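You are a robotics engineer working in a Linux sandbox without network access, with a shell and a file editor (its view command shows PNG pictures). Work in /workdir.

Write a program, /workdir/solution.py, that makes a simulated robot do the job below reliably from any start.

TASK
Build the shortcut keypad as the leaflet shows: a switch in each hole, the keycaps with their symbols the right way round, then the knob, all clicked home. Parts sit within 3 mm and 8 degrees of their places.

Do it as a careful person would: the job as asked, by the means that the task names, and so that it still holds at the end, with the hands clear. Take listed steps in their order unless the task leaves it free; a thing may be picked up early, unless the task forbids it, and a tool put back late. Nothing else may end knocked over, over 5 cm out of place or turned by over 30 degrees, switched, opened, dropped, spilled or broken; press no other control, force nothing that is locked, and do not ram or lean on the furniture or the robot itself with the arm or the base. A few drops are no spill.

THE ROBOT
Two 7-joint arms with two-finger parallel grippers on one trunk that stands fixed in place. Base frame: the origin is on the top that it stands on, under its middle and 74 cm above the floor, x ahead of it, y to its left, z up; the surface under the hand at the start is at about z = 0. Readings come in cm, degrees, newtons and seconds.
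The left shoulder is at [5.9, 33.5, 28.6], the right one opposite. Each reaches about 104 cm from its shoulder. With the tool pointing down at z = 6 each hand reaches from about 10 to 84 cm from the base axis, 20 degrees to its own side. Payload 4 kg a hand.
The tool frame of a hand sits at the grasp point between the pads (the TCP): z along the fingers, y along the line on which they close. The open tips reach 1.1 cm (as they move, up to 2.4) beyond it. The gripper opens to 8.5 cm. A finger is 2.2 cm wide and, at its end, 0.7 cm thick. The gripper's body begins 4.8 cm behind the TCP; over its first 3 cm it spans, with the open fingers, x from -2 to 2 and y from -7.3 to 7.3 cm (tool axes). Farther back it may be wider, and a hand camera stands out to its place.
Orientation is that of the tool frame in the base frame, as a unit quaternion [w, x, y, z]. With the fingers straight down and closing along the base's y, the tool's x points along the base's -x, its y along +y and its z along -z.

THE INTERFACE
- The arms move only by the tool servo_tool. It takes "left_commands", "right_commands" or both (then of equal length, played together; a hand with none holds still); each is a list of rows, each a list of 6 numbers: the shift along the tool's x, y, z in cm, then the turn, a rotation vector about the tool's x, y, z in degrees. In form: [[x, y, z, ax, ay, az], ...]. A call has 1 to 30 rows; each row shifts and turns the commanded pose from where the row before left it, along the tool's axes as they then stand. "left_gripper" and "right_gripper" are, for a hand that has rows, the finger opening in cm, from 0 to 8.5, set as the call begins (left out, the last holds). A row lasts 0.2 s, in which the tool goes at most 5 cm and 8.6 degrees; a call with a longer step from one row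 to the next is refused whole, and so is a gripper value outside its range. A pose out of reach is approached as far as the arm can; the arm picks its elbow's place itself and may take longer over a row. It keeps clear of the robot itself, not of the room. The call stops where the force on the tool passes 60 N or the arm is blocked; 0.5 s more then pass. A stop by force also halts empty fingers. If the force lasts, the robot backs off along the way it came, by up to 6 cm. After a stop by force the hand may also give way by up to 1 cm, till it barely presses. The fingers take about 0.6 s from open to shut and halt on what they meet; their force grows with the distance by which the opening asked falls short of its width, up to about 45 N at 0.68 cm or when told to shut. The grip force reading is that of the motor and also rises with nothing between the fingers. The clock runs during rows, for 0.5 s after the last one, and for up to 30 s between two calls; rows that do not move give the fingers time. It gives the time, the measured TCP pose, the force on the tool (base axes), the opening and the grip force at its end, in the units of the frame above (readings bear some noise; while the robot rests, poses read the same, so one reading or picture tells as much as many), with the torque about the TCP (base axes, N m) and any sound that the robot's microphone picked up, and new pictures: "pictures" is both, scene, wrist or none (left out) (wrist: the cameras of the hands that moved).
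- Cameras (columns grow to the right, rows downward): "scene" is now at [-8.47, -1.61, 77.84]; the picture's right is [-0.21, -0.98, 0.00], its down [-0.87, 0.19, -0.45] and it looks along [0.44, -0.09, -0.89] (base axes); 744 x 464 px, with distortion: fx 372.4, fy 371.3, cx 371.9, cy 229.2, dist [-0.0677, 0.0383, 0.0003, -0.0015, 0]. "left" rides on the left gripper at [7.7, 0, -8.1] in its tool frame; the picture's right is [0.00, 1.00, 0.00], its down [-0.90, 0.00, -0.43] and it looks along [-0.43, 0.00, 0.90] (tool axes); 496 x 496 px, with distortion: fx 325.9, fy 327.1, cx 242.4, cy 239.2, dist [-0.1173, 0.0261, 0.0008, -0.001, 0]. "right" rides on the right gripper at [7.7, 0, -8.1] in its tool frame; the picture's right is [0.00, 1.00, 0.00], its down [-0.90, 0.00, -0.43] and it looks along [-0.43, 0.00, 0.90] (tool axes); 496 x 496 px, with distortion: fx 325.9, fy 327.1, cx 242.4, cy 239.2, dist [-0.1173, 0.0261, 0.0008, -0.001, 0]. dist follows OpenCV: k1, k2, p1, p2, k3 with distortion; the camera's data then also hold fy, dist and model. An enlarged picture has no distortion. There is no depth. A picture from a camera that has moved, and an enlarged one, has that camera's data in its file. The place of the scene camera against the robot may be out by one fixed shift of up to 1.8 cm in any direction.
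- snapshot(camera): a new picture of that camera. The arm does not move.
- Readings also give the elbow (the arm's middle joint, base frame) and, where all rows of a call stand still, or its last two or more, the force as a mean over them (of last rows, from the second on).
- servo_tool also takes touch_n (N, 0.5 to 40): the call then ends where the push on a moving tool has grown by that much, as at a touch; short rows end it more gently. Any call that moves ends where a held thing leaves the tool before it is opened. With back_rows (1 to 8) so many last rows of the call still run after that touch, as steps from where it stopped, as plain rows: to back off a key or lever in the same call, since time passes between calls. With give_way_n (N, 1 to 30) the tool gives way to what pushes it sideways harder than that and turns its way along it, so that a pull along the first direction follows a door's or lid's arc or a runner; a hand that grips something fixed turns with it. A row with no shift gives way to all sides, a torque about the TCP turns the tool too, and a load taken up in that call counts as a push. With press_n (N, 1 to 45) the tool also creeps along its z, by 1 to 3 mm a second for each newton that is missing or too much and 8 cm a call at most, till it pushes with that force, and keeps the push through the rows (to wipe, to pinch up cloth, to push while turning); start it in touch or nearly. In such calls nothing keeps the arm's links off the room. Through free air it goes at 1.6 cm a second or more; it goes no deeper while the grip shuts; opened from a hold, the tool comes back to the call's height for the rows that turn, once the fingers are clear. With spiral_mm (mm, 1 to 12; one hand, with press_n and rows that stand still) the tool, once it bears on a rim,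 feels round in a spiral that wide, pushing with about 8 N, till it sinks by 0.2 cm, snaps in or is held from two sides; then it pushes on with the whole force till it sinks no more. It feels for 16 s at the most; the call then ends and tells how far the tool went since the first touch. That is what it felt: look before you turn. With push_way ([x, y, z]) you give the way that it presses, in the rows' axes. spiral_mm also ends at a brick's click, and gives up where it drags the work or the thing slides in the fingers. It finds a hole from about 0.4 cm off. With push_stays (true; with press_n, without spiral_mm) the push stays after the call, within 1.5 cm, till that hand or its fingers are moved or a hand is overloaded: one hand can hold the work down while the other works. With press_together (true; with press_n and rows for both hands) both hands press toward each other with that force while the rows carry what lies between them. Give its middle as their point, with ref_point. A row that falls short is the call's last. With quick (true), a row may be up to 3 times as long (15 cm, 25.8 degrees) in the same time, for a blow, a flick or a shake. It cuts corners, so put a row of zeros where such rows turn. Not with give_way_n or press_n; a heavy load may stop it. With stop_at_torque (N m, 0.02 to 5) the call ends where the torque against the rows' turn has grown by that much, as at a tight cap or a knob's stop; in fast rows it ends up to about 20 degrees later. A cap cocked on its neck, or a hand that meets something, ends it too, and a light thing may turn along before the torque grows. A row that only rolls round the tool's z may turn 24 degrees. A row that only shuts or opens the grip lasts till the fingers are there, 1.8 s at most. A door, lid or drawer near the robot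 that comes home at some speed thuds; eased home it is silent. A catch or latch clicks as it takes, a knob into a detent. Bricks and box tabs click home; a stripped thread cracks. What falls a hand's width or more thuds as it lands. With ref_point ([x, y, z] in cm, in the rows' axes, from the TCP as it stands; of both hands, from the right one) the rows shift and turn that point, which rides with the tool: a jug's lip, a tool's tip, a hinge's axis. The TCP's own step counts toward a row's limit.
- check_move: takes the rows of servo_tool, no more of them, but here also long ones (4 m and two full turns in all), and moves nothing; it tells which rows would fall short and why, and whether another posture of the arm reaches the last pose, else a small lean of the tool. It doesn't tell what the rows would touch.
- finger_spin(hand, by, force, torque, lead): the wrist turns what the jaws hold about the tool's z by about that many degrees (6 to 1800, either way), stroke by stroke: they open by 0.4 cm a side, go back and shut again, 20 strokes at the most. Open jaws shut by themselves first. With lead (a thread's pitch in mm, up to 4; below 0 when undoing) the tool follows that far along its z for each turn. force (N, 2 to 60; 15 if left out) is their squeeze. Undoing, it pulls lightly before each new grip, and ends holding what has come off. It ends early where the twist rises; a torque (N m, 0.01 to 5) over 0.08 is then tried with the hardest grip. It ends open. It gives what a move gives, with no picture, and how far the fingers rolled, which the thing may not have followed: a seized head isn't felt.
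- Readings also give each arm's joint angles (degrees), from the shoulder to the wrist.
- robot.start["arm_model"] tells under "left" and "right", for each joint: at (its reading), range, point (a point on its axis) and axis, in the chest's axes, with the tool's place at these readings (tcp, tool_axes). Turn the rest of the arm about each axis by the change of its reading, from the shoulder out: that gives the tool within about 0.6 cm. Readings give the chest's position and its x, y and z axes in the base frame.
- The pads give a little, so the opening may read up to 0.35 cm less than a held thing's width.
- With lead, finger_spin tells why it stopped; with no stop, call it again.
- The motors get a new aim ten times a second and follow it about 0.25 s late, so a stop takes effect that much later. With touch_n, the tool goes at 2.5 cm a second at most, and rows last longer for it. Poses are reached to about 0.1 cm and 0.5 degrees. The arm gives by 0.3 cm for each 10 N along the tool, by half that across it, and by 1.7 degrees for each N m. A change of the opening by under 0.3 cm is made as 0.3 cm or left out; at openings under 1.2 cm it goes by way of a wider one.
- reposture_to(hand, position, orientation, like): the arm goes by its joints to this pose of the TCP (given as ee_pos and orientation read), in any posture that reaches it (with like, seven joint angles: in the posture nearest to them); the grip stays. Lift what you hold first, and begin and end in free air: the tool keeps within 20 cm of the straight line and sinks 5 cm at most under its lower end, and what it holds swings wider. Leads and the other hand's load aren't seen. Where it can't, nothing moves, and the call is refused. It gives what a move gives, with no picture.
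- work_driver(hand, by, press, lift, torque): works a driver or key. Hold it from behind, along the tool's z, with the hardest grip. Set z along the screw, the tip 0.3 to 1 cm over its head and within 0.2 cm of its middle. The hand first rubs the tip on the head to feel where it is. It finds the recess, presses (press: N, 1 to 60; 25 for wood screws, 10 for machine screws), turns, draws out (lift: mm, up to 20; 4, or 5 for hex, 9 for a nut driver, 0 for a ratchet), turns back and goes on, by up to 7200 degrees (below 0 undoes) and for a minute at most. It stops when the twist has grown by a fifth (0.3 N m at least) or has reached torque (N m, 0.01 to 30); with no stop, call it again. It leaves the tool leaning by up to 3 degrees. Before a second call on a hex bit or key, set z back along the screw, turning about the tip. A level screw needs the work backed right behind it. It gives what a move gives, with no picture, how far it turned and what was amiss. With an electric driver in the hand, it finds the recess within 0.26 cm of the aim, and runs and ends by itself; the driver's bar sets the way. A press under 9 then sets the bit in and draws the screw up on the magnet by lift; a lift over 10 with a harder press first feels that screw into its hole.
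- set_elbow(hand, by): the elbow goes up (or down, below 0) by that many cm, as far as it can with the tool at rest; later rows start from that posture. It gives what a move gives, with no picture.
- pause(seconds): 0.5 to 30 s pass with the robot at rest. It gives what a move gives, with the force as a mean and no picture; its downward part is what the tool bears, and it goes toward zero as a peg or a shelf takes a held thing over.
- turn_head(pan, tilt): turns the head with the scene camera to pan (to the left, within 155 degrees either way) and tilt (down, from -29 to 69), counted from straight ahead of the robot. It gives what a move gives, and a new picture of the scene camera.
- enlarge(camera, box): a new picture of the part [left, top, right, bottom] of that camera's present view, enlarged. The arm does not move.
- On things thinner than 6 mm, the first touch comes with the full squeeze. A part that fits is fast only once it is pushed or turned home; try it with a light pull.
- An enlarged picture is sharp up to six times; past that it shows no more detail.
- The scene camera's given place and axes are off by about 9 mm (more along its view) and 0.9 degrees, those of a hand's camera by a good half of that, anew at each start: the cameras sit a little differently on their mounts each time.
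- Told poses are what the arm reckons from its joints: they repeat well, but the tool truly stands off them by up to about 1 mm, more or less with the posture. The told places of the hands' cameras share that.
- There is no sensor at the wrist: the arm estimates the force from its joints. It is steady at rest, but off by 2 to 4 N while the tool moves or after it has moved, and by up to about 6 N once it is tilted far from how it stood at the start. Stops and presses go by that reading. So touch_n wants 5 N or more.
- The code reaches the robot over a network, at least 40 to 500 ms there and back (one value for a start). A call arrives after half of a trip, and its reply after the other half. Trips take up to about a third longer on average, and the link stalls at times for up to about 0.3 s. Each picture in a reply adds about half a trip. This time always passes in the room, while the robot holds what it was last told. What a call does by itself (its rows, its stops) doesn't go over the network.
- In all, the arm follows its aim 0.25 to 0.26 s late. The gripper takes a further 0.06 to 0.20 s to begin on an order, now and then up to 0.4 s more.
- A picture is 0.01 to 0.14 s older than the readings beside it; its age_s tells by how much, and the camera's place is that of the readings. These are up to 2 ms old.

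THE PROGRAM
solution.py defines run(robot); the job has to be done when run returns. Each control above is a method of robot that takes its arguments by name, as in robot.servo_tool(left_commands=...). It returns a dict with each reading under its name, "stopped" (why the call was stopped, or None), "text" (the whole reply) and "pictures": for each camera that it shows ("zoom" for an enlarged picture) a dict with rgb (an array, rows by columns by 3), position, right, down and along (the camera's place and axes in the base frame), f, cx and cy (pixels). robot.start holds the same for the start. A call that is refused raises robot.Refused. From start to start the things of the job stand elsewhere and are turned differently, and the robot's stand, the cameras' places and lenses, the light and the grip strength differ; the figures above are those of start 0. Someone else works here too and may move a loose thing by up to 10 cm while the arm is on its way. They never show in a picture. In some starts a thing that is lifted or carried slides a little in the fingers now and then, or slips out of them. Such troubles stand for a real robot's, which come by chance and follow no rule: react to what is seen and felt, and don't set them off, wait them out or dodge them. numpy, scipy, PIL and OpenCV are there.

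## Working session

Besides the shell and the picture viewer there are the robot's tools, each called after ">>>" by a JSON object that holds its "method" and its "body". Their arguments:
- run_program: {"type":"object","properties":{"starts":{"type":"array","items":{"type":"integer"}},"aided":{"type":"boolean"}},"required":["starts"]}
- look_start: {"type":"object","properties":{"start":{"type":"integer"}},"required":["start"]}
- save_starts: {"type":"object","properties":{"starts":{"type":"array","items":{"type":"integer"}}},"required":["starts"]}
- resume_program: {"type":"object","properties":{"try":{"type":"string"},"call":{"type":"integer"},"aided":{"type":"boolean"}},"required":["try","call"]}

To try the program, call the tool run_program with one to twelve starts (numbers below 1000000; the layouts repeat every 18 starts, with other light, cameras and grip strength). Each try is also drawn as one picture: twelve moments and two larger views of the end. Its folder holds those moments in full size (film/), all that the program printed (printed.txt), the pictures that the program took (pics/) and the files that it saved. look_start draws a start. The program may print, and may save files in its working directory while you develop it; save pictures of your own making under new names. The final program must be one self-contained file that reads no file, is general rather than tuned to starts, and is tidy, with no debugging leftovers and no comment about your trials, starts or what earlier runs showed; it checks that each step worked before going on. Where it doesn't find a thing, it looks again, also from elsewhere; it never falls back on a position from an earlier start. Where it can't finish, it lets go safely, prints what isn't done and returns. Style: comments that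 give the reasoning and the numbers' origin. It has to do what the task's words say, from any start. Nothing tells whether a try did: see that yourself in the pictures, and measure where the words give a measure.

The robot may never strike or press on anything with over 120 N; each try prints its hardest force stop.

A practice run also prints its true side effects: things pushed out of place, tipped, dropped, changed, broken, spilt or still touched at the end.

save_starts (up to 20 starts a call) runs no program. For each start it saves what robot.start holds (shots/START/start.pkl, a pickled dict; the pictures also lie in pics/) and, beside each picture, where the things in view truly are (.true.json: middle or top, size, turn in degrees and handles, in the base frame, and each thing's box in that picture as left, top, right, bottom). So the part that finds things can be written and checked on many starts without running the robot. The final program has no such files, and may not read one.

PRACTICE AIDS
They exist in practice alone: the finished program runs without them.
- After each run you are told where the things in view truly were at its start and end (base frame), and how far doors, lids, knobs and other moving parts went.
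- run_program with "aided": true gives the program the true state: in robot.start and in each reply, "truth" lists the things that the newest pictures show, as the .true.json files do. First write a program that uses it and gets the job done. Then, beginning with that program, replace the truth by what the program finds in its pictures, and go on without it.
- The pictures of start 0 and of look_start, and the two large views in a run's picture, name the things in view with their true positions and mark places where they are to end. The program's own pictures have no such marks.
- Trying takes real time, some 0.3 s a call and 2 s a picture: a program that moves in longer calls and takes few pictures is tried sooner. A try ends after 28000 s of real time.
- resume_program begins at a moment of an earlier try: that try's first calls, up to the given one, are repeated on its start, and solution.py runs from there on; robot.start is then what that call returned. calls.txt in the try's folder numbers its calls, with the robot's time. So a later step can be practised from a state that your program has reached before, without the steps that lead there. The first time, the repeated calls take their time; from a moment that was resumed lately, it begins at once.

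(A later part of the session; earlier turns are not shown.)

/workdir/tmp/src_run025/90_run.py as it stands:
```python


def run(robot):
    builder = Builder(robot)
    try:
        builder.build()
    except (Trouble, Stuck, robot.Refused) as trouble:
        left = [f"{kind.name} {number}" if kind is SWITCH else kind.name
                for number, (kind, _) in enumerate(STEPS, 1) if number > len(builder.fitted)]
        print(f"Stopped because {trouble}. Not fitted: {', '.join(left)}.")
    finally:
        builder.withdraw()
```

```bash
cd /workdir && cat src/60_build.py
```

```text
# --------------------------------------------------------------------------------- building

# A part that has entered rests on its catch, 0.15 cm short of home; one that bears on a rim
# is at least 0.35 cm short.
ENTERED = 0.26


@dataclass(eq=False)
class Plan:
    """One carry: home to the keypad, or to a free spot from where the part can be gripped better."""
    arm: Arm
    part: Part
    grip: np.ndarray        # the tool's pose as it grips
    release: np.ndarray     # and as it lets go
    cost: float
    home: bool = False
    pinch: float = 0.0      # the width of a part that is taken as it lies, not by its flat sides

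    @property
    def opening(self):
        return round(self.pinch + 0.6, 1) if self.pinch else self.part.kind.width + 1.0

    @property
    def lookout(self):
        """From 6 cm behind the grip, the part is mid-picture and clear of the fingertips."""
        swung = tilt_of(self.part.pose) > 10 and not self.pinch
        over = grip_pose(self.part, yaw_of(self.grip), 0) if swung else self.grip
        return over @ frame((0, 0, -6))


def tips_at(place, tilt):
    """The tool's pose with its fingertips at the place. Tilted tips reach 0.55 cm past it, so
    that their low corner gets a hold on the foot of what stands there."""
    past = np.clip(tilt / 36, -0.55, 0.55)
    return tool_pose(np.subtract(place, (past, 0, 0)), 0, tilt) @ frame((0, 0, -fingertip(0)))


def grip_pose(part, yaw, tilt):
    """Tilted fingers, 2.2 cm wide, keep their low corner 0.12 cm over the bench."""
    height = part.kind.grip if tilt == 0 else 0.12 + 1.1 * abs(np.sin(np.radians(tilt)))
    foot = frame((*part.middle[:2], lowest(part.kind.shape, part.pose)), yaw)
    return foot @ tips_at((0, 0, height), tilt)


def grips(part, tilts=(0,)):
    """Grips with the pads flat on two sides, each with the tool's tilt for setting the part down.

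    A part that has tipped over is swung back by up to 90 degrees. At a tilt of -40 the camera
    is still 1.5 cm over the bench.
    """
    lean = tilt_of(part.pose)
    yaws = yaw_of(part.pose) + np.arange(0, 360, 90 if part.kind.symmetry <= 4 else 30)
    if lean < 10:
        return [(grip_pose(part, yaw, tilt), tilt) for yaw in yaws for tilt in tilts]
    if lean < 165:
        yaws = [np.degrees(np.arctan2(part.pose[1, 2], part.pose[0, 2]))]
    other = min(lean, 90) - 40
    return [(grip_pose(part, yaw + turn, tilt), last)
            for yaw in yaws for turn, tilt, last in ((0, other, -40), (180, -40, other))]


def set_down_pose(kind, held, spot, yaw, tilt):
    """The tool's pose, at that yaw and tilt, with which the held part rests on the spot."""
    tool = tool_pose((0, 0, 0), yaw, tilt)
    middle = apply(tool @ held, (0, 0, kind.height / 2))
    return shifted(tool, (*(spot - middle[:2]), -lowest(kind.shape, tool @ held)))


class Builder(Workplace):
    """Takes the parts to the keypad one by one."""

    def __init__(self, robot):
        super().__init__(robot)
        self.astray = False     # whether a part has left the bench and may be on the keypad

    # Planning. Costs count like cm of travel: a detour is cheap beside a close shave.

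    def awkwardness(self, arm, pose, part):
        """A cost for having the open hand at that pose; infinite if it would touch something."""
        gap = part.kind.width + 1.0
        cost = arm.strain(pose) + arm.strain(raised(pose, 6)) / 2
        if cost == np.inf:
            return cost
        headroom = self.headroom(arm, [pose, raised(pose, 6)], gap)
        points = apply(pose, hand_points(gap))
        points = points[points[:, 2] < 4.5]
        near = [other for other in self.loose if other is not part and apart(other.pose, pose) < 14]
        room = room_between(points, [(KEYPAD_BLOCK, self.keypad)]
                            + [(other.kind.shape, other.pose) for other in near if other.kind])
        # An unknown thing may be no more than a mark on the mat.
        doubt = room_between(points, [(UNKNOWN_THING, other.pose)
                                      for other in near if not other.kind])
        if headroom < 0 or room < -0.1:
            return np.inf
        return cost + 40 * max(3 - headroom, 0) + 400 * max(0.5 - room, 0) + 150 * (doubt < 0)

    def plans_home(self, arm, part, place):
        """Between the keys there is room only for fingers that close across the rows."""
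        kind = part.kind
        for grip, _ in grips(part) if tilt_of(part.pose) < 10 else []:
            cost = self.awkwardness(arm, grip, part)
            for turn in (0, 180) if cost < np.inf else ():
                tips = (*place, kind.seat + kind.grip + fingertip(0))
                release = self.keypad @ tool_pose(tips, turn)
                askew = wrap(yaw_of(part.pose) - yaw_of(grip) + turn, 360 / kind.symmetry)
                if abs(askew) < 1 and self.headroom(arm, [release], kind.width + 1.0) > 0:
                    swing = abs(arm.station(release)[3] - arm.station(grip)[3])
                    total = cost + arm.strain(release) + swing / 2
                    yield Plan(arm, part, grip, release, total, home=True)

    def plans_aside(self, arm, part, place):
        """For a part that lies too far, too near, hemmed in or tipped over."""
        return self.relays(arm, part, place, [
            (grip, tilt, self.awkwardness(arm, grip, part) + 4 * abs(tilt), 0.0)
            for grip, tilt in grips(part, (0, 12, -12, 24, -24, 33, -33, 40, -40, 48))])

    def plans_to_pinch(self, arm, part, place, tilts=(0,)):
        """For a part that lies on or against something: the tips go as deep as there is room."""
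        outline = apply(part.pose, edge_points(part.kind.shape, 0.3, ends=True)[0])
        around = [(BENCH, np.eye(4)), (keypad_shape(self.fitted), self.keypad)] + [
            (other.kind.shape, other.pose) for other in self.loose
            if other.kind and 1 < apart(other.pose, part.pose) < 8]
        heights = np.arange(max(part.middle[2] - 0.6, 0.15), outline[:, 2].max() - 0.4, 0.15)
        pinches = []
        for yaw, tilt in itertools.product(range(0, 360, 15), tilts):
            across = apply(inverse(frame(part.middle, yaw)), outline)[:, 1]
            width = across.max() - across.min()
            points = np.vstack([hand_points(round(width + change, 1)) for change in (0.6, -0.3)])
            points = points[points[:, 2] > -1.5]
            for height, aside in itertools.product(heights, (0, -0.6, 0.6)):
                tips = tips_at((aside, (across.max() + across.min()) / 2, height), tilt)
                grip = frame((*part.middle[:2], 0), yaw) @ tips
                if arm.strain(grip) == np.inf or self.headroom(arm, [grip], 3.0) < 0:
                    break
                if room_between(apply(grip, points), around) > 0.06:
                    # The narrowest way is the one with the pads flat on the part.
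                    shallow = max(height - part.middle[2] + 0.3, 0)
                    poor = 600 * width + 400 * shallow + 100 * abs(aside)
                    pinches.append((grip, tilt, poor + arm.strain(grip), width))
                    break
        return self.relays(arm, part, place, pinches)

    def plans_to_reach(self, arm, part, place):
        """For a part that upright fingers cannot reach, nor tilted ones square to its sides."""
        return self.plans_to_pinch(arm, part, place, (20, -20, 35, -35))

    def relays(self, arm, part, place, ways):
        """Plans that put the part down elsewhere, for ways to take it: (grip, tilt, cost, pinch)."""
        spots = self.free_spots(part) or [part.middle[:2]]
        onward = {}
        for grip, tilt, cost, pinch in ways:
            if cost == np.inf:
                continue
            held = inverse(grip) @ part.pose
            for (index, spot), turn in itertools.product(enumerate(spots), range(0, 360, 90)):
                release = set_down_pose(part.kind, held, spot, yaw_of(self.keypad) + turn, tilt)
                after = Part(part.kind, release @ held, part.score)
                period = 360 // (part.kind.symmetry if tilt_of(after.pose) < 45 else 1)
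                key = index, round((yaw_of(after.pose) - yaw_of(self.keypad)) % period / 15)
                if key not in onward:
                    onward[key] = self.cost_from(after, part, place)
                swing = abs(arm.station(release)[3] - arm.station(grip)[3])
                if onward[key] < np.inf:
                    total = cost + onward[key] + self.awkwardness(arm, release, part) + swing / 2
                    yield Plan(arm, part, grip, release, total, pinch=pinch)

    def cost_from(self, after, part, place):
        """What the next grip would cost once the part had been let go like that."""
        if tilt_of(after.pose) > 45:
            return min(self.awkwardness(arm, grip, part)
                       for arm in self.arms for grip, _ in grips(after))
        upright = Part(part.kind, frame((*after.middle[:2], 0), yaw_of(after.pose)), part.score)
        known, self.loose = self.loose, [other for other in self.loose if other is not part]
        costs = [plan.cost for arm in self.arms for plan in self.plans_home(arm, upright, place)]
        self.loose = known
        return min(costs, default=np.inf)

    def free_spots(self, part=None):
        """Up to ten places near the keypad, and apart from each other, with room for the hand."""
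        taken = [other.middle[:2] for other in self.loose if other is not part]
        spots = []
        for spot in sorted(self.spots, key=lambda spot: np.linalg.norm(spot - self.keypad[:2, 3])):
            if (all(np.linalg.norm(spot - other) > 4.5 for other in taken + spots)
                    and room_between([(*spot, 0.5)], [(KEYPAD_BLOCK, self.keypad)]) > 4.5
                    and room_between([(*spot, 0.5)], [(STAND, self.stand)]) > 8):
                spots.append(spot)
        return spots[:10]

    def choose(self, arms, parts, place, planners=None):
        """The cheapest plan that the robot can follow from where it stands, or None."""
        def cost(plan):
            way = plan.arm.station(plan.lookout) - plan.arm.here()
            return (plan.cost + np.linalg.norm(way[:3]) + abs(way[3]) / 4
                    + 100 * (plan.arm is not self.working) + 1000 * max(SURE - plan.part.score, 0))

        def roughly(arm, pose):
            return arm, *np.round(arm.station(pose) / (2, 2, 9, 10, 10, 10))

        for planner in planners or (self.plans_home, self.plans_aside, self.plans_to_pinch,
                                    self.plans_to_reach):
            plans = [plan for arm in arms for part in parts for plan in planner(arm, part, place)]
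            barred = set()      # many plans share a pose that the robot cannot get to
            for plan in sorted((plan for plan in plans if plan.cost < np.inf), key=cost):
                arm, gap = plan.arm, plan.opening
                ends = plan.grip, plan.release
                if len(barred) > 100 or any(roughly(arm, pose) in barred for pose in ends):
                    continue
                lifted, over = (arm.station(raised(pose, CARRY)) for pose in ends)
                down = [lifted, arm.station(plan.grip)]
                carry = next(self.routes(arm, lifted, over, gap), None)
                if carry and self.way_to(arm, plan.lookout, gap,
                                         [*down, lifted, *carry, arm.station(plan.release)]):
                    note("plan", arm.name, plan.part.kind.name, plan.part.pose, "grip", plan.grip, "to", plan.release, "home" if plan.home else "pinch %.2f" % plan.pinch if plan.pinch else "aside", round(plan.cost), "barred", len(barred))  #dbg
                    return plan
                gets_there = self.way_to(arm, plan.lookout, gap, down)
                barred.add(roughly(arm, plan.release if gets_there else plan.grip))
            note("  no plan by", planner.__name__, len(plans), len(barred))  #dbg
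        return None

    # Carrying

    def approach(self, kind, place):
        """Chooses a part, looks at it from close by, and plans again by what is seen there."""
        if not self.known(kind) and not self.search(kind):
            self.astray, self.clutter = True, []
            raise Trouble(f"the {kind.name} is not to be found")
        plan = self.choose(self.arms, self.known(kind), place)
        if plan is None:
            # At the edge of reach, the scene camera's error of 1 cm can rule out every grip.
            self.look_closer(self.known(kind)[0])
            plan = self.choose(self.arms, self.known(kind), place)
        if plan is None:
            self.clutter += self.known(kind)
            self.loose = [part for part in self.loose if part.kind is not kind]
            raise Trouble(f"there is no way to grip the {kind.name} and take it home")
        arm, expected = plan.arm, plan.part
        self.go(arm, plan.lookout, plan.opening)
        self.loose.remove(expected)
        for tipped in (None, kind) if tilt_of(expected.pose) < 10 else (kind,):
            found = self.take_stock(arm.view(), expected.middle, 11, tipped, expected=True)
            parts = [part for part in found
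                     if part.kind is kind and apart(part.pose, expected.pose) < 2.5]
            if parts and parts[0].score > SURE:
                break
        note("  seen", [(p.kind.name[:3], p.middle[:2].round(1).tolist(), round(p.score, 2)) for p in found if p.kind], [p.dbg for p in parts])  #dbg
        if not parts:
            self.clutter.append(expected)
        plan = self.choose([arm], parts, place)
        if plan is None:
            raise Trouble(f"the {kind.name} does not lie as expected")
        return plan

    def go(self, arm, pose, gap=None):
        if not self.travel(arm, pose, gap):
            raise Trouble(f"the {arm.name} arm finds no way")

    def pick(self, plan):
        """Takes the plan's part and lifts it."""
        arm, part = plan.arm, plan.part
        self.go(arm, raised(plan.grip, CARRY), plan.opening)
        arm.settle(plan.grip, 0.15)
        self.astray |= bool(plan.pinch)
        held = inverse(self.pinch(plan) if plan.pinch else self.grip(plan)) @ part.pose
        note("  gripped", arm.pose, arm.gap, arm.reading("grip_force"), arm.reading("force"))  #dbg
        if not arm.holding:
            raise Trouble(f"the fingers did not get the {part.kind.name}")
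        arm.load, self.astray = (part.kind, held), True
        self.loose = [other for other in self.loose if other is not part]
        arm.move_near(raised(arm.pose, CARRY))

    @staticmethod
    def grip(plan):
        """Feels the bench beside the part, to grip at the right height to 0.05 cm. Gives the
        tool's pose with its height counted from there."""
        arm, kind = plan.arm, plan.part.kind
        clearance = lowest(finger_shape(plan.opening), plan.grip)
        expected = plan.grip[2, 3] - clearance
        arm.sink(7, briskly=arm.pose[2, 3] - expected - 0.6, slowly=1.2)
        bench = arm.pose[2, 3]
        note("  bench", round(float(bench - expected), 2))  #dbg
        if bench - expected > 0.3:
            raise Trouble("the fingers met something on the way down")
        arm.shift((0, 0, clearance))
        if abs(bench + clearance - arm.pose[2, 3]) > 0.06:
            arm.shift((0, 0, 0.55 * (bench + clearance - arm.pose[2, 3])))
        arm.squeeze(kind.width)
        if arm.gap > kind.width + 0.25:
            raise Trouble(f"the {kind.name} is askew between the fingers")
        return raised(arm.pose, expected - bench)

    @staticmethod
    def pinch(plan):
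        """Closes by stages, as the part may turn to a narrower side. Gives the tool's pose."""
        arm = plan.arm
        arm.sink(7, briskly=arm.pose[2, 3] - plan.grip[2, 3] - 2.0)
        arm.settle(plan.grip, 0.08)
        if arm.sink(6, slowly=arm.pose[2, 3] - plan.grip[2, 3]):
            arm.shift((0, 0, 0.1))
        for width in np.arange(plan.pinch, 1.0, -0.3):
            arm.squeeze(width)
            if arm.gap > arm.asked + 0.22:
                break
        return arm.pose

    def measure_held(self, arm):
        """Where the part truly is in the fingers; it may have slid since it was gripped."""
        kind, held = arm.load
        if not arm.holding:
            raise Trouble(f"the {kind.name} has slipped out")
        view = arm.view(enlarged=True)

        def fitted_from(pitch):
            # The pads keep the part in their middle, but it can swing and slide between them.
            swung = frame((0, 0, 2), pitch=pitch) @ frame((0, -held[1, 3], -2)) @ held
            pose = slide_onto_edges(view, kind.shape, arm.pose @ swung, 0.6)
            # The camera's remaining error shifts part and fingers alike.
            aside = (inverse(arm.pose) @ pose)[1, 3]
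            view.blockers = [(finger_shape(arm.gap), arm.pose @ frame((0, aside, 0)))]
            return fit_edges(view, kind.shape, pose, (0.3, 0.3, 0.3, 5, 10, 5), (8, 5, 2.5))

        pose, support = fitted_from(0)
        note("  held", (inverse(arm.pose) @ pose)[:3, 3].round(3), angles_of(frame(pitch=180) @ inverse(arm.pose) @ pose).round(1), "moved", (inverse(arm.pose) @ pose - held)[:3, 3].round(2), round(support, 2), arm.gap)  #dbg
        if support < 0.7:
            pose, support = max(map(fitted_from, range(-30, 31, 10)), key=lambda fit: fit[1])
            note("  held, wide", (inverse(arm.pose) @ pose)[:3, 3].round(3), angles_of(frame(pitch=180) @ inverse(arm.pose) @ pose).round(1), round(support, 2))  #dbg
        if support < 0.6:
            raise Trouble(f"the {kind.name} is not to be made out in the fingers")
        arm.load = kind, inverse(arm.pose) @ pose
        return arm.load[1]

    def set_down(self, arm, release):
        """Lowers the part till it or a fingertip touches the bench, and lets go."""
        kind, held = arm.load
        self.go(arm, raised(release, CARRY))
        arm.sink(7, briskly=CARRY - 1.0, slowly=1.6)
        left_there = arm.holding
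        middle = apply(arm.pose @ held, (0, 0, kind.height / 2))
        self.let_go(arm)
        self.astray = not left_there
        # It may topple as the fingers open, so it is looked at from straight above.
        self.travel(arm, tool_pose((*middle[:2], 9), yaw_of(arm.pose)))
        self.take_stock(arm.view(), middle, 6, kind, expected=True)

    def put_aside(self, arm):
        """Sets the held part down on the nearest free spot."""
        kind, held = arm.load
        arm.move_near(raised(arm.pose, max(CARRY + 2.6 - arm.pose[2, 3], 0)))
        spots = sorted(self.free_spots(), key=lambda spot: np.linalg.norm(spot - arm.pose[:2, 3]))
        for spot, turn in itertools.product(spots, (0, 90, -90, 180)):
            yaw, pitch, _ = angles_of(arm.pose)
            release = set_down_pose(kind, held, spot, yaw + turn, pitch - 180)
            if (self.awkwardness(arm, release, Part(kind, None, 0)) < np.inf
                    and self.way_to(arm, raised(release, CARRY), 3.0, [arm.station(release)])):
                return self.set_down(arm, release)
        raise Stuck(f"there is no place to put the {kind.name} down")

    def let_go(self, arm, rise=6.0):
        """Opens by only 0.3 cm a side, as a key may be next to the fingers, and goes up."""
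        arm.set_gap(min(max(arm.gap, 1.4) + 0.65, 8.5))
        arm.load = None
        try:
            arm.move_near(raised(arm.pose, rise))
        except Trouble:
            # Next to the mast the arm may not get that high. It is enough to clear the keys.
            if arm.pose[2, 3] - fingertip(0) < CARRY - 0.3:
                raise

    # Joining

    def line_up(self, arm, place):
        """Measures part and keypad from one posture; gives the tool's pose with the part home."""
        for _ in range(3):
            kind, held = arm.load[0], self.measure_held(arm)
            if self.refit_keypad(arm) is None:
                raise Trouble("the keypad is not where it was")
            on_keypad = inverse(self.keypad) @ arm.pose @ held
            # The fingers close across the rows, and the part is squared up with the keypad.
            yaw = yaw_of(on_keypad) - wrap(yaw_of(inverse(self.keypad) @ arm.pose), 180)
            yaw -= wrap(yaw, 360 / kind.symmetry)
            home = self.keypad @ frame((*place, kind.seat), yaw) @ inverse(held)
            tips = (inverse(held) @ frame((0, 0, fingertip(0))))[:3, 3]
            if (not kind.grip_range[0] < tips[2] < kind.grip_range[1] or tilt_of(home) < 173
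                    or np.abs(tips[:2]).max() > 0.6
                    or abs(wrap(yaw_of(inverse(self.keypad) @ home), 180)) > 10):
                raise Trouble(f"the {kind.name} sits badly in the fingers")
            if apart(home, arm.pose) < 1.5 and abs(turn_between(home, arm.pose)[2]) < 15:
                return home
            self.go(arm, raised(home, CARRY - PLATE_HEIGHT - kind.seat))
        raise Trouble("the keypad does not stay in its place")

    def insert(self, arm, place):
        """Lowers the part into its hole or onto its post as far as the catch, and lets go."""
        kind = arm.load[0]
        lead_in = kind.meets - kind.seat
        arm.clicked = False
        for _ in range(3):
            home = self.line_up(arm, place)

            def proud():
                return arm.pose[2, 3] - home[2, 3]

            arm.move_near(raised(home, proud()))
            if arm.sink(10, briskly=proud() - lead_in - 0.25):
                raise Trouble(f"something is in the way of the {kind.name}")
            arm.settle(home, 0.04)
            note("  hover", (arm.pose - home)[:3, 3].round(2), turn_between(home, arm.pose).round(1))  #dbg
            arm.sink(7, slowly=lead_in + 0.8)
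            note("  touch", (arm.pose - home)[:3, 3].round(2), turn_between(home, arm.pose).round(1), arm.reading("force"))  #dbg
            if proud() > ENTERED and not arm.clicked:
                arm.feel_round()
                note("  felt", (arm.pose - home)[:3, 3].round(2), arm.clicked, arm.gap)  #dbg
            if proud() < ENTERED or arm.clicked:
                return self.let_go(arm, 3.2)
            arm.move_near(raised(arm.pose, 1.2))
        raise Trouble(f"the {kind.name} does not go in")

    def press(self, arm, kind, place):
        """Pushes the part past its catch with the shut fingertips, as the grip alone would slip.
        Gives whether it is home."""
        aimed_at = self.keypad
        top = apply(aimed_at, (*place, kind.seat + kind.height + fingertip(0)))
        top = tool_pose(top, yaw_of(arm.pose))
        arm.move_near(raised(top, arm.pose[2, 3] - top[2, 3]), gap=0.0)
        arm.set_gap(0.0)
        if arm.sink(10, briskly=arm.pose[2, 3] - top[2, 3] - 0.6):
            raise Trouble(f"the {kind.name} stands too high")
        arm.clicked = False
        for force in (22, 32, 40):      # push fits take up to 45 N; no harder than is needed
            if not arm.clicked:
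                arm.sink(force, slowly=3.0)
                note("  pressed", force, arm.clicked, (arm.pose - top)[:3, 3].round(2), arm.reading("force"), arm.gap)  #dbg
        proud = arm.pose[2, 3] - top[2, 3]
        arm.move_near(raised(top, 3))
        if arm.clicked:
            return True
        # Silence means that it had clicked as it was put in, if it was this part that was pressed.
        if not any(self.keypad_views()) or apart(self.keypad, aimed_at) > 0.4:
            raise Trouble("the keypad has moved under the fingers")
        return abs(proud) < ENTERED

    def sits(self, part, place):
        """Whether the part is upright at that place of the keypad, the right way round."""
        pose = inverse(self.keypad) @ part.pose
        return (np.linalg.norm(pose[:2, 3] - place) < 0.25 and pose[2, 3] < part.kind.seat + 0.45
                and tilt_of(pose) < 8 and abs(wrap(yaw_of(pose), 360 / part.kind.symmetry)) < 8)

    def shows_in_place(self, view, kind, place):
        """Whether the view shows such a part sitting at that place."""
        view = copy.copy(view)
        view.blockers = view.blockers + [(keypad_shape(self.fitted), self.keypad)]
        on_its_catch = self.keypad @ frame((*place, kind.seat + 0.1))
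        part = refine(view, Part(kind, on_its_catch, 1.0), UPRIGHT)
        note("  home?", kind.name, ((inverse(self.keypad) @ part.pose)[:3, 3] - (*place, kind.seat)).round(2), round(yaw_of(inverse(self.keypad) @ part.pose), 1), part.dbg)  #dbg
        return part.score > 0.7 and self.sits(part, place)

    def sweep(self, stray):
        """Pushes a part that stands in the alley between the rows off an end of the plate.

        The shut fingertips are 1.5 cm thick. 1.4 cm over the plate, the alley is 1.7 cm wide.
        """
        x, y, _ = apply(inverse(self.keypad), stray.middle)
        ends = (1, -1) if x > 0 else (-1, 1)
        for end, arm, turn in itertools.product(ends if abs(y) < 0.8 else (), self.arms, (0, 180)):
            start, stop = (tool_pose((along, 0, 1.4 + fingertip(0)), turn)
                           for along in (x - 2.8 * end, 6.6 * end))
            over = raised(self.keypad @ start, 3)
            if (self.headroom(arm, [over, self.keypad @ stop], 0.0) > 0 and self.way_to(
                    arm, over, 0.0, [arm.station(self.keypad @ pose) for pose in (start, stop)])):
                self.go(arm, over, 0.0)
                self.refit_keypad(arm)
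                arm.settle(self.keypad @ start, 0.04)
                arm.sink(6, briskly=2.2, slowly=0.8)
                arm.creep(end * self.keypad[:3, 0], 10, briskly=apart(start, stop))
                note("  swept", (inverse(self.keypad) @ arm.pose)[:3, 3].round(2), arm.reading("force"))  #dbg
                arm.move_near(raised(arm.pose, 6))
                self.take_stock(arm.view(), arm.pose[:3, 3], 9, stray.kind)
                return

    def finish(self, kind, place):
        """Looks for the part on the keypad. At its place it is pressed home, which does the
        step; from anywhere else it is taken off."""
        pressed = False
        for arm, view in self.keypad_views():
            in_place = not pressed and self.shows_in_place(view, kind, place)
            stray = None if in_place else find_stray(view, kind, self.keypad, self.fitted, self.loose)
            if in_place or (stray and not pressed and self.sits(stray, place)):
                if self.press(arm, kind, place):
                    return True
                pressed = True
            elif stray:
                note("STRAY", stray.pose, round(stray.score, 2))  #dbg
                self.loose = [other for other in self.loose
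                              if np.linalg.norm(other.middle - stray.middle) > 1.5]
                plan = self.choose(self.arms, [stray], place, [self.plans_to_pinch])
                if plan is None:
                    self.sweep(stray)
                else:
                    self.pick(plan)
                    self.set_down(plan.arm, plan.release)
                    return False
        self.astray = False
        return False

    def fit(self, kind, place):
        """One go at a step; gives whether it is done."""
        if not self.astray:
            self.mend_posture()
            plan = self.approach(kind, place)
            self.pick(plan)
            if plan.home:
                self.go(plan.arm, raised(plan.release, CARRY - PLATE_HEIGHT - kind.seat))
                self.insert(plan.arm, place)
            else:
                self.set_down(plan.arm, plan.release)
        return self.astray and self.finish(kind, place)

    def recover(self, kind):
        """Empties the working hand, and looks at what lies under it."""
        arm = self.working
        if arm is None:
            return
        if arm.load is not None and arm.holding:
            return self.put_aside(arm)
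        self.let_go(arm)
        self.take_stock(arm.view(), arm.pose[:3, 3], 12, kind)

    def do_step(self, kind, place):
        """Goes at a step, each time from what is seen anew, till it is done."""
        upset = False
        for _ in range(20):     # a part that has fallen on its head takes four goes
            try:
                if upset:
                    self.recover(kind)
                    upset = False
                if self.fit(kind, place):
                    self.fitted.append((kind, place))
                    self.astray = False
                    return
            except MISHAPS as mishap:
                note("TROUBLE", _tb.format_exc().strip().splitlines()[-1])  #dbg
                print(f"The {kind.name} needs another go: {mishap}.")
                upset = True
        raise Stuck(f"the {kind.name} could not be fitted")

    def build(self):
        self.prepare()
        for kind, place in STEPS:
            note("=== step", len(self.fitted), kind.name)  #dbg
            self.do_step(kind, place)

    def withdraw(self):
        """Leaves the hands empty and clear, whatever state the job is in."""
        arm = self.working
        if arm is None:
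            return
        if arm.load and arm.holding:
            with contextlib.suppress(Stuck, *MISHAPS):
                self.put_aside(arm)
        with contextlib.suppress(Trouble):
            if arm.load and arm.holding:
                arm.sink(7, briskly=arm.pose[2, 3])
            self.let_go(arm)
        with contextlib.suppress(Trouble):
            self.park()
```

```bash
cd /workdir && cat src/40_arm.py
```

```text
# ------------------------------------------------------------------------------------- arms

class Trouble(Exception):
    """A move or a check did not go as planned."""


class Stuck(Exception):
    """The job cannot go on."""


# What is worth another go. The numerical errors are those of a fit to a useless picture.
MISHAPS = (Trouble, ValueError, np.linalg.LinAlgError, cv2.error)
STILL = [0.0] * 6
# Lengths from the arm model: shoulder to elbow, elbow to wrist, wrist to TCP.
UPPER_ARM, FOREARM, HAND = 42.0, 31.4, 31.0


def tool_pose(position, yaw, tilt=0.0):
    """Fingers down; a tilt swings them toward the side of the camera."""
    return frame(position, yaw, 180 + tilt)


def glide(start, goal, step, bend):
    """Poses from one station to another, at most step cm and bend degrees apart.

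    A station is the six numbers of nudge(). Its yaw is not wrapped, so it tells which way round
    the wrist has to turn.
    """
    change = goal - start
    count = int(max(np.linalg.norm(change[:3]) / step, np.linalg.norm(change[3:]) / bend)) + 1
    return [nudge(start + change * share) for share in np.linspace(0, 1, count + 1)]


def rows_along(poses):
    return [np.r_[apply(inverse(one), other[:3, 3]), turn_between(one, other)].tolist()
            for one, other in zip(poses, poses[1:])]


class Arm:
    """One arm with its hand and camera. Its heights count from the bench once it has felt it."""

    def __init__(self, robot, name):
        self.robot, self.name = robot, name
        self.readings = dict(robot.start)
        model = robot.start["arm_model"][name]
        self.shoulder = np.add(model["point"][1], robot.start["chest position"])
        self.last_joint_sense = np.sign(np.dot(model["axis"][6], -np.array(model["tool_axes"][2])))
        forearm = np.subtract(model["point"][5], model["point"][3])
        self.forearm_sense = np.sign(np.dot(model["axis"][4], forearm))
        self.camera = Camera(robot, name)
        self.asked = self.gap   # the opening that the fingers were last told
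        self.load = None        # the kind of part in the fingers, and its pose in the tool frame
        self.clicked = False    # whether a click has been heard since this was last reset
        # The camera rides on the hand, so its first picture shows where a held part will be.
        self.guide = View(robot.start["pictures"][name], self.camera)
        self.held_in_guide = apply(self.pose, (0, 0, 2))
        self.tcp_in_camera = apply(inverse(self.guide.told), self.pose[:3, 3])

    def reading(self, name):
        return self.readings[f"{self.name}_{name}"]

    @property
    def pose(self):
        pose = raised(frame(self.reading("ee_pos")), -self.camera.zero)
        pose[:3, :3] = Rotation.from_quat(np.roll(self.reading("orientation"), -1)).as_matrix()
        return pose

    @property
    def gap(self):
        return self.reading("finger_gap")

    @property
    def holding(self):
        """Empty fingers reach the opening that they were told; a part keeps them from it."""
        return self.gap > self.asked + 0.15

    def view(self, enlarged=False):
        """A view from the hand's camera; enlarged, it shows what is between the fingertips."""
        self.readings.update(self.robot.pause(seconds=0.5))     # the arm settles after a move
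        view = (self.camera.close_up(self.guide, self.held_in_guide, 2.6) if enlarged
                else self.camera.view())
        # The told places of camera and tool differ by a shift of about 0.1 cm that does not turn
        # with the hand, so the camera's place is reckoned from the tool's.
        view.told[:3, 3] = self.pose[:3, 3] - view.told[:3, :3] @ self.tcp_in_camera
        view = view.remounted(self.camera.mount)
        view.blockers = [(finger_shape(self.gap), self.pose)]
        if self.load and not enlarged:
            view.blockers.append((self.load[0].shape, self.pose @ self.load[1]))
        return view

    def bearing(self, pose):
        """The direction from the shoulder to the wrist, as seen from above."""
        x, y, _ = apply(pose, (0, 0, -HAND)) - self.shoulder
        return float(np.degrees(np.arctan2(y, x)))

    def station(self, pose, yaw_near=None):
        """With the elbow up, the last joint is mid-range when the camera is on the side away
        from the shoulder; the yaw is counted within half a turn of that."""
        if yaw_near is None:
            yaw_near = self.bearing(pose) + 180
        middle = np.array([yaw_near, 180, 0])
        return np.r_[pose[:3, 3], middle + wrap(angles_of(pose) - middle)]

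    def here(self):
        """The present station, with the yaw wound as the last joint is."""
        pose, last_joint = self.pose, self.reading("joint angles")[6]
        return self.station(pose, self.bearing(pose) + 180 + self.last_joint_sense * last_joint)

    def elbow_for(self, pose):
        """The highest place of the elbow for that pose of the tool."""
        span = apply(pose, (0, 0, -HAND)) - self.shoulder
        length, along = np.linalg.norm(span), unit(span)
        foot = min((UPPER_ARM ** 2 - FOREARM ** 2 + length ** 2) / (2 * length), UPPER_ARM)
        upward = unit(np.array([0, 0, 1]) - along * along[2])
        return self.shoulder + foot * along + np.sqrt(UPPER_ARM ** 2 - foot ** 2) * upward

    def strain(self, pose):
        """A cost that grows toward the ends of the arm's reach and of the last joint's range,
        and toward the robot's mast and shoulders."""
        wrist = apply(pose, (0, 0, -HAND))
        span = np.linalg.norm(wrist - self.shoulder)
        wound = abs(wrap(yaw_of(pose) - self.bearing(pose) - 180))
        if not 25.5 < span < UPPER_ARM + FOREARM - 0.8 or wound > 172:
            return np.inf
        return (15 * max(span - 67, 30 - span, 0) + 4 * max(wound - 135, 0)
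                + 20 * max(18 - wrist[0], 0))

    def check(self, way):
        """What the robot says to going from here through all these stations."""
        poses = [self.pose]
        for start, goal in zip([self.here(), *way], way):
            poses += glide(start, goal, 40, 90)[1:]
        try:
            text = self.robot.check_move(**{self.name + "_commands": rows_along(poses)})["text"]
        except self.robot.Refused:
            note("check refused", len(poses))  #dbg
            return "The way is so long that rows would fall short."
        if "fall short" in text: note("   check", self.name, np.round(way).astype(int)[:, :5].tolist(), text[28:170].replace("\n", " "), level=2)  #dbg
        return text

    def servo(self, rows, gap=None, **options):
        options[self.name + "_commands"] = rows
        if gap is not None:
            self.asked = options[self.name + "_gripper"] = float(gap)
        try:
            reply = self.robot.servo_tool(**options)
        except self.robot.Refused as refusal:
            raise Trouble(f"the {self.name} arm refused a move: {refusal}") from refusal
        self.readings.update(reply)
        self.clicked |= any(sound in str(reply.get("heard")) for sound in ("snap", "click"))
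        if reply.get("heard"): note("   heard", reply.get("heard"))  #dbg
        if reply["stopped"] and "touch_n" not in options: note("   STOP", reply["stopped"], self.pose)  #dbg
        if "left the tool" in str(reply["stopped"]):
            raise Trouble(f"the part has slipped out of the {self.name} hand")
        return reply

    def move(self, goal, gap=None):
        """Goes straight to a station through free air; rows are kept under 5 cm and 8.6 degrees."""
        for _ in range(4):
            rows = rows_along(glide(self.here(), goal, 4.5, 8))
            stopped = self.servo(rows[:29] + [STILL], gap)["stopped"]
            if stopped:
                raise Trouble(f"the {self.name} arm was stopped: {stopped}")
            miss = self.here() - goal
            if np.linalg.norm(miss[:3]) < 0.4 and np.abs(miss[3:]).max() < 2:
                return
            if len(rows) < 30: note("   move missed by", miss.round(2), self.reading("force"))  #dbg
            if np.linalg.norm(self.reading("force")) > 15:
                break
        raise Trouble(f"the {self.name} arm does not reach its goal")

    def move_near(self, pose, gap=None):
        """Goes straight to a pose close by, turning the short way."""
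        self.move(self.station(pose, self.here()[3]), gap)

    def follow(self, way, gap=None):
        """Turning or tilting the hand swings the elbow out and down, toward whatever stands
        beside the bench. So that is done in legs, and the elbow is raised after each."""
        for goal in way:
            start = self.here()
            legs = int((np.abs(goal - start)[3:5] / (70, 20)).max()) + 1
            for station in np.linspace(start, goal, legs + 1)[1:]:
                self.move(station, gap)
                elbow = self.reading("elbow")
                sunk = self.elbow_for(self.pose)[2] - elbow[2]
                if abs(elbow[1]) > 48: note("   wide elbow", elbow, round(float(sunk), 1))  #dbg
                if sunk > (2 if abs(elbow[1]) > 45 else 4):
                    self.readings.update(self.robot.set_elbow(hand=self.name, by=float(sunk - 0.5)))
                    note("   elbow", round(float(sunk), 1), round(float(self.elbow_for(self.pose)[2] - self.reading("elbow")[2]), 1), (self.here() - station).round(2), level=2)  #dbg

    @property
    def wrist_is_flipped(self):
        """When a tilt has brought the hand in line with the forearm, the wrist can come back bent
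        the other way, with the forearm rolled by half a turn to the end of its range."""
        return abs(self.reading("joint angles")[4]) > 100

    def swing(self, axis, angle):
        """Turns the hand about an axis through the wrist; 4 degrees a row are 2.2 cm at the TCP."""
        start, wrist = self.pose, frame(apply(self.pose, (0, 0, -HAND)))
        poses = []
        for share in np.linspace(0, 1, int(abs(angle) / 4) + 2):
            turn = np.eye(4)
            turn[:3, :3] = Rotation.from_rotvec(unit(axis) * angle * share, degrees=True).as_matrix()
            poses.append(wrist @ turn @ inverse(wrist) @ start)
        rows = rows_along(poses)
        for done in range(0, len(rows), 30):
            if self.servo(rows[done:done + 30])["stopped"]:
                raise Trouble(f"the {self.name} wrist was stopped")
        note("   swung", self.pose, self.reading("joint angles"), self.reading("elbow"))  #dbg

    def unflip_wrist(self):
        """Bends the wrist through straight, rolls the forearm back and lets the hand down again."""
        def forearm():
            return apply(self.pose, (0, 0, -HAND)) - self.reading("elbow")

        try:
            self.swing(np.cross(self.pose[:3, 2], forearm()), 30 - self.reading("joint angles")[5])
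            self.swing(forearm(), -self.forearm_sense * self.reading("joint angles")[4])
        finally:
            self.swing(np.cross(self.pose[:3, 2], (0, 0, -1)), 180 - tilt_of(self.pose))

    def settle(self, pose, within):
        """Mends a small error sideways. The joints stick and then overshoot by about 0.05 cm,
        so each move takes only a little over half of it."""
        for _ in range(5):
            miss = (self.pose - pose)[:2, 3]
            note("   settle", (self.pose - pose)[:3, 3].round(2), turn_between(pose, self.pose).round(1), level=2)  #dbg
            if np.linalg.norm(miss) < within:
                return
            self.shift((*(-0.55 * miss), 0))

    def shift(self, by):
        self.servo([[*(np.asarray(by) @ self.pose[:3, :3]).tolist(), 0.0, 0.0, 0.0], STILL])

    def creep(self, way, force, briskly=0.0, slowly=0.0):
        """Goes that way, so many cm briskly and then slowly, till the push has grown by the force;
        gives whether it has.

        A stop takes 0.25 s and the arm gives by 0.3 cm for each 10 N, so the push goes on to grow
        by 20 N at 0.45 cm a row, and by 4 N at 0.1 cm a row.
        """
        rows, way = [], np.asarray(way) @ self.pose[:3, :3]
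        for length, step in ((briskly, 0.45), (slowly, 0.1)):
            count = int(np.ceil(length / step))
            rows += [[*(length / count * way).tolist(), 0.0, 0.0, 0.0] for _ in range(count)]
        for done in range(0, len(rows), 30):
            stopped = self.servo(rows[done:done + 30], touch_n=force)["stopped"]
            note("   sink", force, round(float(self.pose[2, 3]), 2), self.reading("force"), str(stopped)[:70], level=2)  #dbg
            if stopped:
                return True
        return False

    def sink(self, force, briskly=0.0, slowly=0.0):
        return self.creep((0, 0, -1), force, briskly, slowly)

    def feel_round(self):
        """Slides the held part over a rim in a spiral, till it drops in."""
        self.servo([STILL] * 3, press_n=8, spiral_mm=4, push_way=(-self.pose[2, :3]).tolist())

    def set_gap(self, gap):
        if self.servo([STILL] * 3, gap)["stopped"]:
            raise Trouble(f"the {self.name} fingers were stopped")

    def squeeze(self, width):
        """Grips with about 20 N. Told to go only a little past the part's width, the fingers slow
        down before they meet it and cannot shoot it away."""
        self.set_gap(width - 0.33)
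```

```bash
cd /workdir && cat src/50_job.py src/90_run.py
```

```text
# ------------------------------------------------------------------------------ the workplace

# The leaflet's stand, upright in the frame of the sheet's lower edge.
STAND = [Solid(WHITE, (rectangle(-21.5, 21.5, -0.5, 20), -0.3),
               (rectangle(-21.5, 21.5, 14.8, 20), 26.3))]
BENCH = [prism(WHITE, square(200), -5, 0)]
UNKNOWN_THING = [prism(BLACK, disc(1.2, 12), 0, 1.7)]
KEYPAD_BLOCK = [prism(BLACK, oblong(*PLATE_HALF), -PLATE_HEIGHT, 0),
                prism(BLACK, oblong(6.3, 2.7), 0, 2.0)]
OVERHEAD = 33.0     # TCP height at which the fingertips pass 4 cm over the stand
CARRY = 4.4         # a carried part clears the keys by 0.8 cm, and has no far way to fall
MID_REACH = (42, 0)             # the hands reach 10 to 84 cm out
WINDINGS = (0, 70, -70, 130, -130)      # angles of the last joint, from the easiest on
LOOSELY = (1, 1, 1, 5, 1, 1)    # the doubt about a pose seen by a camera that is not calibrated


@functools.lru_cache(maxsize=None)
def hand_points(gap):
    return np.vstack([edge_points(finger_shape(gap), 0.5, ends=True)[0],
                      edge_points(WRIST_SHAPE, 2.5, ends=True)[0]])


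def room_between(points, bodies):
    return min((solid.distance(apply(inverse(pose), points)).min()
                for shape, pose in bodies for solid in shape), default=np.inf)


class Workplace:
    """What is known about the bench, how it is found out, and how the arms get about."""

    def __init__(self, robot):
        self.robot = robot
        self.scene = Camera(robot, "scene")
        self.arms = [Arm(robot, "left"), Arm(robot, "right")]
        self.working = None     # the one arm that is not parked
        self.keypad = None
        self.stand = None
        self.margin = 5.0       # kept from the stand; it shrinks as the cameras are calibrated
        self.head = {}          # the pan and tilt of the latest scene view
        self.loose = []         # the things that lie about
        self.clutter = []       # those that were no parts when nothing had been touched yet
        self.spots = []         # points of the bench that are known to be flat
        self.fitted = []        # the steps that are done

    # Getting about

    def headroom(self, arm, poses, gap):
        """The least distance of hand and forearm from the stand, less the margin."""
        points = []
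        for pose in poses:
            forearm = np.linspace(apply(pose, (0, 0, -HAND)), arm.elbow_for(pose), 8)
            points += [apply(pose, hand_points(gap)), forearm - (0, 0, 5)]
        return room_between(np.vstack(points), [(STAND, self.stand)]) - self.margin

    def routes(self, arm, start, goal, gap):
        """Ways between two stations that keep off the stand, the plainest first."""
        def via(place, height):
            at = [np.r_[place, height, station[3], 180, 0] for station in (start, goal)]
            return [[(at[0] + at[1]) / 2, goal], [*at, goal]]

        low = max(min(start[2], goal[2]), CARRY + 2.6)
        over = [np.r_[end[:2], max(OVERHEAD, end[2]), end[3:]] for end in (start, goal)]
        in_the_open = (32, 0)       # between the arms, where both can turn the hand all round
        least = min(0, self.headroom(arm, [nudge(start)], gap))
        for way in ([goal], *via(self.keypad[:2, 3], low), *via(in_the_open, low), [*over, goal],
                    *via(in_the_open, OVERHEAD)):
            poses = [pose for leg in zip([start, *way], way) for pose in glide(*leg, 3, 15)[1:]]
            if self.headroom(arm, poses, gap) >= least:
                yield way

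    def engage(self, arm):
        if self.working is not arm:
            self.park()

    def way_to(self, arm, pose, gap, then=()):
        """A way to the pose that the arm can follow and go on from, or None."""
        if arm.strain(pose) == np.inf:
            return None
        self.engage(arm)
        for way in itertools.islice(self.routes(arm, arm.here(), arm.station(pose), gap), 4):
            verdict = arm.check([*way, *then])
            if "fall short" not in verdict:
                return way
            if "no clear posture" in verdict:
                break
        return None

    def travel(self, arm, pose, gap=None):
        """Takes the arm to the pose, with the other one parked; False if there is no way."""
        way = self.way_to(arm, pose, round(arm.gap, 1) if gap is None else gap)
        note("  travel", arm.name, pose, None if way is None else len(way), arm.reading("joint angles"), level=2)  #dbg
        if way is not None:
            self.working = arm
            arm.follow(way, gap)
        return way is not None

    def hover(self, arm, point, wound, gap):
        """Goes there, fingers down, with the last joint about so far from mid-range."""
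        yaw = arm.bearing(tool_pose(point, 0)) + 180 + wound
        return self.travel(arm, tool_pose(point, yaw), gap)

    def hover_anyhow(self, arm, point, gap):
        return any(self.hover(arm, point, wound, gap) for wound in WINDINGS)

    def parking_pose(self, arm):
        """Ahead of the shoulder and higher than the stand, where the arm hides nothing."""
        return tool_pose((45, np.sign(arm.shoulder[1]) * 43, 38), 180)

    def park(self):
        arm = self.working
        if arm is not None:
            if not self.travel(arm, self.parking_pose(arm), 3.0):
                raise Trouble(f"the {arm.name} arm finds no way back")
            self.working = None

    def mend_posture(self):
        """Undoes a flipped wrist, between the arms and higher than the stand."""
        arm = self.working
        if arm is not None and arm.wrist_is_flipped:
            note("FLIPPED", arm.name, arm.reading("joint angles"))  #dbg
            place = 32, np.sign(arm.shoulder[1]) * 12, OVERHEAD
            if self.hover_anyhow(arm, place, 3.0) and arm.reading("joint angles")[5] < 0:
                arm.unflip_wrist()

    # Getting to know the cameras

    def prepare(self):
        """Clears the view, calibrates the cameras and notes what lies on the bench."""
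        for arm in self.arms:
            # The hands may start next to the stand, so they first go straight up.
            arm.move_near(raised(arm.pose, 38 - arm.pose[2, 3]))
            arm.follow([arm.station(self.parking_pose(arm))])
        for _ in range(4):
            with contextlib.suppress(*MISHAPS):
                if self.get_bearings():
                    break
            note("TROUBLE bearings again")  #dbg
        else:
            raise Stuck("the cameras get no good view of the keypad")
        self.survey(next(self.scene_views()))
        self.clutter = [thing for thing in self.loose if thing.kind is None]
        # What lies between the kit's parts is flat bench. Clear of the robot's foot, that is a
        # safe place to put one down.
        kit = [part.middle for part in self.loose if part.kind]
        kit += list(apply(self.keypad, np.c_[square(8), np.zeros(4)]))
        hull = cv2.convexHull(np.float32(kit)[:, :2].copy())
        grid = plane_grid(frame(self.keypad[:3, 3]), 30, 30, 3)[..., :2].reshape(-1, 2)
        self.spots = [spot for spot in grid
                      if spot[0] > 16 and cv2.pointPolygonTest(hull, spot.tolist(), False) > 0]

    def get_bearings(self):
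        """Calibrates all three cameras on the keypad; False if that was moved meanwhile, or if
        the views were poor."""
        self.park()
        if not any(self.first_sight(view) for view in self.scene_views()):
            raise Stuck("the keypad and its leaflet are not to be seen")
        first = self.keypad

        def unmoved():
            self.park()
            view = self.scene_view()
            again = find_keypad(view, first[:3, 3], 3, [])
            note("unmoved?", first, again)  #dbg
            same = (again is not None and apart(again, first) < 0.5
                    and abs(wrap(yaw_of(again) - yaw_of(first), 180)) < 2)
            return view if same else None

        if not any(self.glimpse(arm) for arm in self.arms) or not unmoved():
            return False
        # The scene camera's error is common to the keypad and the stand.
        self.stand, self.margin = shifted(self.stand, (self.keypad - first)[:3, 3]), 2.0
        able = [arm for arm in self.arms if self.glimpse(arm) and self.calibrate_hand(arm)]
        view = unmoved()
        if able and view:
            self.arms = able
            self.calibrate_scene(view, first)
        return bool(able and view)

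    def scene_view(self):
        return View(self.robot.turn_head(**self.head)["pictures"]["scene"], self.scene)

    def scene_views(self):
        """The bench from straight ahead and, if asked for more, with the head to either side."""
        for pan in (0, -25, 25):
            self.head = {"pan": pan, "tilt": 58}
            yield self.scene_view()

    def first_sight(self, view):
        """Finds keypad and stand with the scene camera as it is told; gives whether it has."""
        seen = find_keypad(view, (*MID_REACH, PLATE_HEIGHT), 36, [], (1, 1, 3, 5, 0, 0),
                           rises=(-3, 0, 3))
        if seen is None:
            return False
        # The camera's errors add up to several cm in height. The keypad's size tells how many.
        self.scene.zero += seen[2, 3] - PLATE_HEIGHT
        self.keypad = raised(seen, PLATE_HEIGHT - seen[2, 3])
        self.stand, self.margin = find_leaflet(View(view.picture, self.scene), self.keypad), 5.0
        return self.stand is not None

    def glimpse(self, arm):
        """Finds the keypad with a hand's camera that need not be calibrated yet."""
        if not self.hover_anyhow(arm, raised(self.keypad, 17)[:3, 3], 0.0):
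            return False
        seen = find_keypad(arm.view(), self.keypad[:3, 3], 14, [], LOOSELY)
        if seen is not None:
            self.keypad = frame((*seen[:2, 3], PLATE_HEIGHT), yaw_of(seen))
        return seen is not None

    def calibrate_hand(self, arm):
        """Feels the plate's height, then looks at it from all round; False if out of reach."""
        seen = self.keypad
        if not self.hover_anyhow(arm, raised(seen, 5.5)[:3, 3], 0.0):
            return False
        touched = arm.sink(6, briskly=2.2, slowly=2.0)
        error = arm.pose[2, 3] - fingertip(0) - PLATE_HEIGHT
        arm.move_near(raised(arm.pose, 3.5))
        if not touched or abs(error) > 0.5:
            return False
        arm.camera.zero += error
        sightings = []
        # The last joint's angle, and where the plate is in the tool frame: near and far, left and
        # right, and on the camera's side of the fingers. The last two are spares.
        for wound, *place in ((0, 2, 0, 6), (80, 2, 0, 6), (40, 4, 5, 15), (-40, 1, -5, 15),
                              (-80, 2, 0, 6), (-130, 2, 0, 9), (130, 2, 0, 9)):
            yaw = arm.bearing(tool_pose(seen[:3, 3], 0)) + 180 + wound
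            lookout = tool_pose(seen[:3, 3], yaw) @ inverse(frame(place))
            if len(sightings) < 5 and self.travel(arm, lookout, 0.0):
                view = arm.view()
                pose = find_keypad(view, seen[:3, 3], 2, [], LOOSELY)
                if pose is not None and apart(pose, seen) < 2.5:
                    sightings.append((view, pose))
        if len(sightings) < 3:
            return False
        self.keypad, support = calibrate(arm.camera, sightings, seen, (2, 2, 5))
        note("keypad", self.keypad)  #dbg
        return support > 0.7

    def calibrate_scene(self, view, rough):
        """Sets the scene camera by the keypad as the hands know it, then finds the stand anew."""
        close = self.scene.close_up(view, rough[:3, 3], 9)
        pose = fit_keypad(close, rough, [], (1, 1, 2, 3, 1, 1), (12, 6, 3, 1.5))[0]
        calibrate(self.scene, [(close, pose)], self.keypad, (0.02, 0.02, 0.1))
        stand = find_leaflet(View(view.picture, self.scene), self.keypad)
        if stand is not None:
            self.stand, self.margin = stand, 1.2

    # Looking

    def known(self, kind):
        return [part for part in self.loose if part.kind is kind]

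    def big_things(self):
        return [(STAND, self.stand), (keypad_shape(self.fitted), self.keypad)]

    def take_stock(self, view, around, half, tipped=None, expected=False):
        """Replaces what was known within half cm of a point by what the view shows there."""
        view.blockers += self.big_things()
        found = find_parts(view, around, half, tipped, self.clutter, expected)

        def outdated(old):
            covered = np.abs(old.middle - around)[:2].max() < half - 0.5
            return (any(np.linalg.norm(old.middle - new.middle) <= 1.6 for new in found)
                    or covered and in_sight(view, old.middle))

        self.loose = found + [old for old in self.loose if not outdated(old)]
        return found

    def survey(self, view, tipped=None):
        """Goes through the bench within reach in nine tiles that are enlarged about 3.5 times."""
        for tile in itertools.product((-29, 0, 29), (-31, 0, 31)):
            middle = np.r_[np.add(MID_REACH, tile), 0.8]
            self.take_stock(self.scene.close_up(view, middle, 16.5), middle, 16, tipped)
        note("survey", [(p.kind.name[:3], p.middle[:2].round().astype(int).tolist(), round(p.score, 2), round(tilt_of(p.pose))) for p in self.loose if p.kind])  #dbg

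    def look_closer(self, part):
        """Measures a part with a hand's camera, from as near as a hand gets."""
        inward = unit(self.keypad[:2, 3] - part.middle[:2])
        for back, arm, wound in itertools.product((4, 10, 16), self.arms, WINDINGS):
            if self.hover(arm, (*(part.middle[:2] + back * inward), 14), wound, 6.0):
                view = arm.view()
                if in_sight(view, part.middle):
                    self.take_stock(view, part.middle, 6, part.kind, expected=True)
                    return

    def refit_keypad(self, arm):
        """Measures the keypad with the hand's camera; gives the view, or None if it is gone."""
        view = arm.view()
        pose = measure_keypad(view, self.keypad, self.fitted)
        if pose is None:
            rough = find_keypad(view, self.keypad[:3, 3], 12, self.fitted, yaw=yaw_of(self.keypad))
            pose = None if rough is None else measure_keypad(view, rough, self.fitted)
            note("  keypad found", pose)  #dbg
        if pose is None:
            return None
        self.keypad = pose
        return view

    def keypad_views(self):
        """Views of the keypad, each with its arm: from where the hand is, then from all round."""
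        arm = self.working
        if arm is not None and apart(arm.pose, self.keypad) < 9:
            view = self.refit_keypad(arm)
            if view is not None:
                yield arm, view
        for turn in (90, 270, 0, 180):
            lookout = self.keypad @ tool_pose((0, 0, 0), turn) @ frame((-3.5, 0, -12))
            arms = sorted(self.arms, key=lambda arm: arm is not self.working)
            arm = next((arm for arm in arms if self.travel(arm, lookout, 3.0)), None)
            view = arm and self.refit_keypad(arm)
            if view is not None:
                yield arm, view
            elif arm is not None:
                self.seek_keypad()

    def seek_keypad(self):
        """After the keypad has been moved: finds it with the scene camera."""
        self.park()
        for view in self.scene_views():
            view.blockers = [(STAND, self.stand)]
            pose = find_keypad(view, self.keypad[:3, 3], 20, self.fitted, yaw=yaw_of(self.keypad))
            if pose is not None:
                self.keypad = pose
                return
        raise Trouble("the keypad is not to be seen")

    def search(self, kind):
        """Looks for a kind of part: with the head from three sides, then with a hand from above."""
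        self.park()
        for view in self.scene_views():
            self.survey(view, kind)
            if self.known(kind):
                return True
        places = plane_grid(frame((*self.keypad[:2, 3], 18)), 36, 36, 18).reshape(-1, 3)
        for place in sorted(places, key=lambda place: np.linalg.norm(place - self.keypad[:3, 3])):
            arms = sorted(self.arms, key=lambda arm: np.linalg.norm(place - arm.shoulder))
            with contextlib.suppress(Trouble):
                arm = next((arm for arm in arms if self.hover(arm, place, 0, 6.0)), None)
                if arm is not None:
                    self.take_stock(arm.view(), apply(arm.pose, (6, 0, 0)), 14, kind)
            if self.known(kind):
                return True
        return False




def run(robot):
    builder = Builder(robot)
    try:
        builder.build()
    except (Stuck, robot.Refused, *MISHAPS) as trouble:
        left = [f"{kind.name} {number}" if kind is SWITCH else kind.name
                for number, (kind, _) in enumerate(STEPS, 1) if number > len(builder.fitted)]
        print(f"Stopped because {trouble}. Not fitted: {', '.join(left)}.")
    finally:
        builder.withdraw()
```

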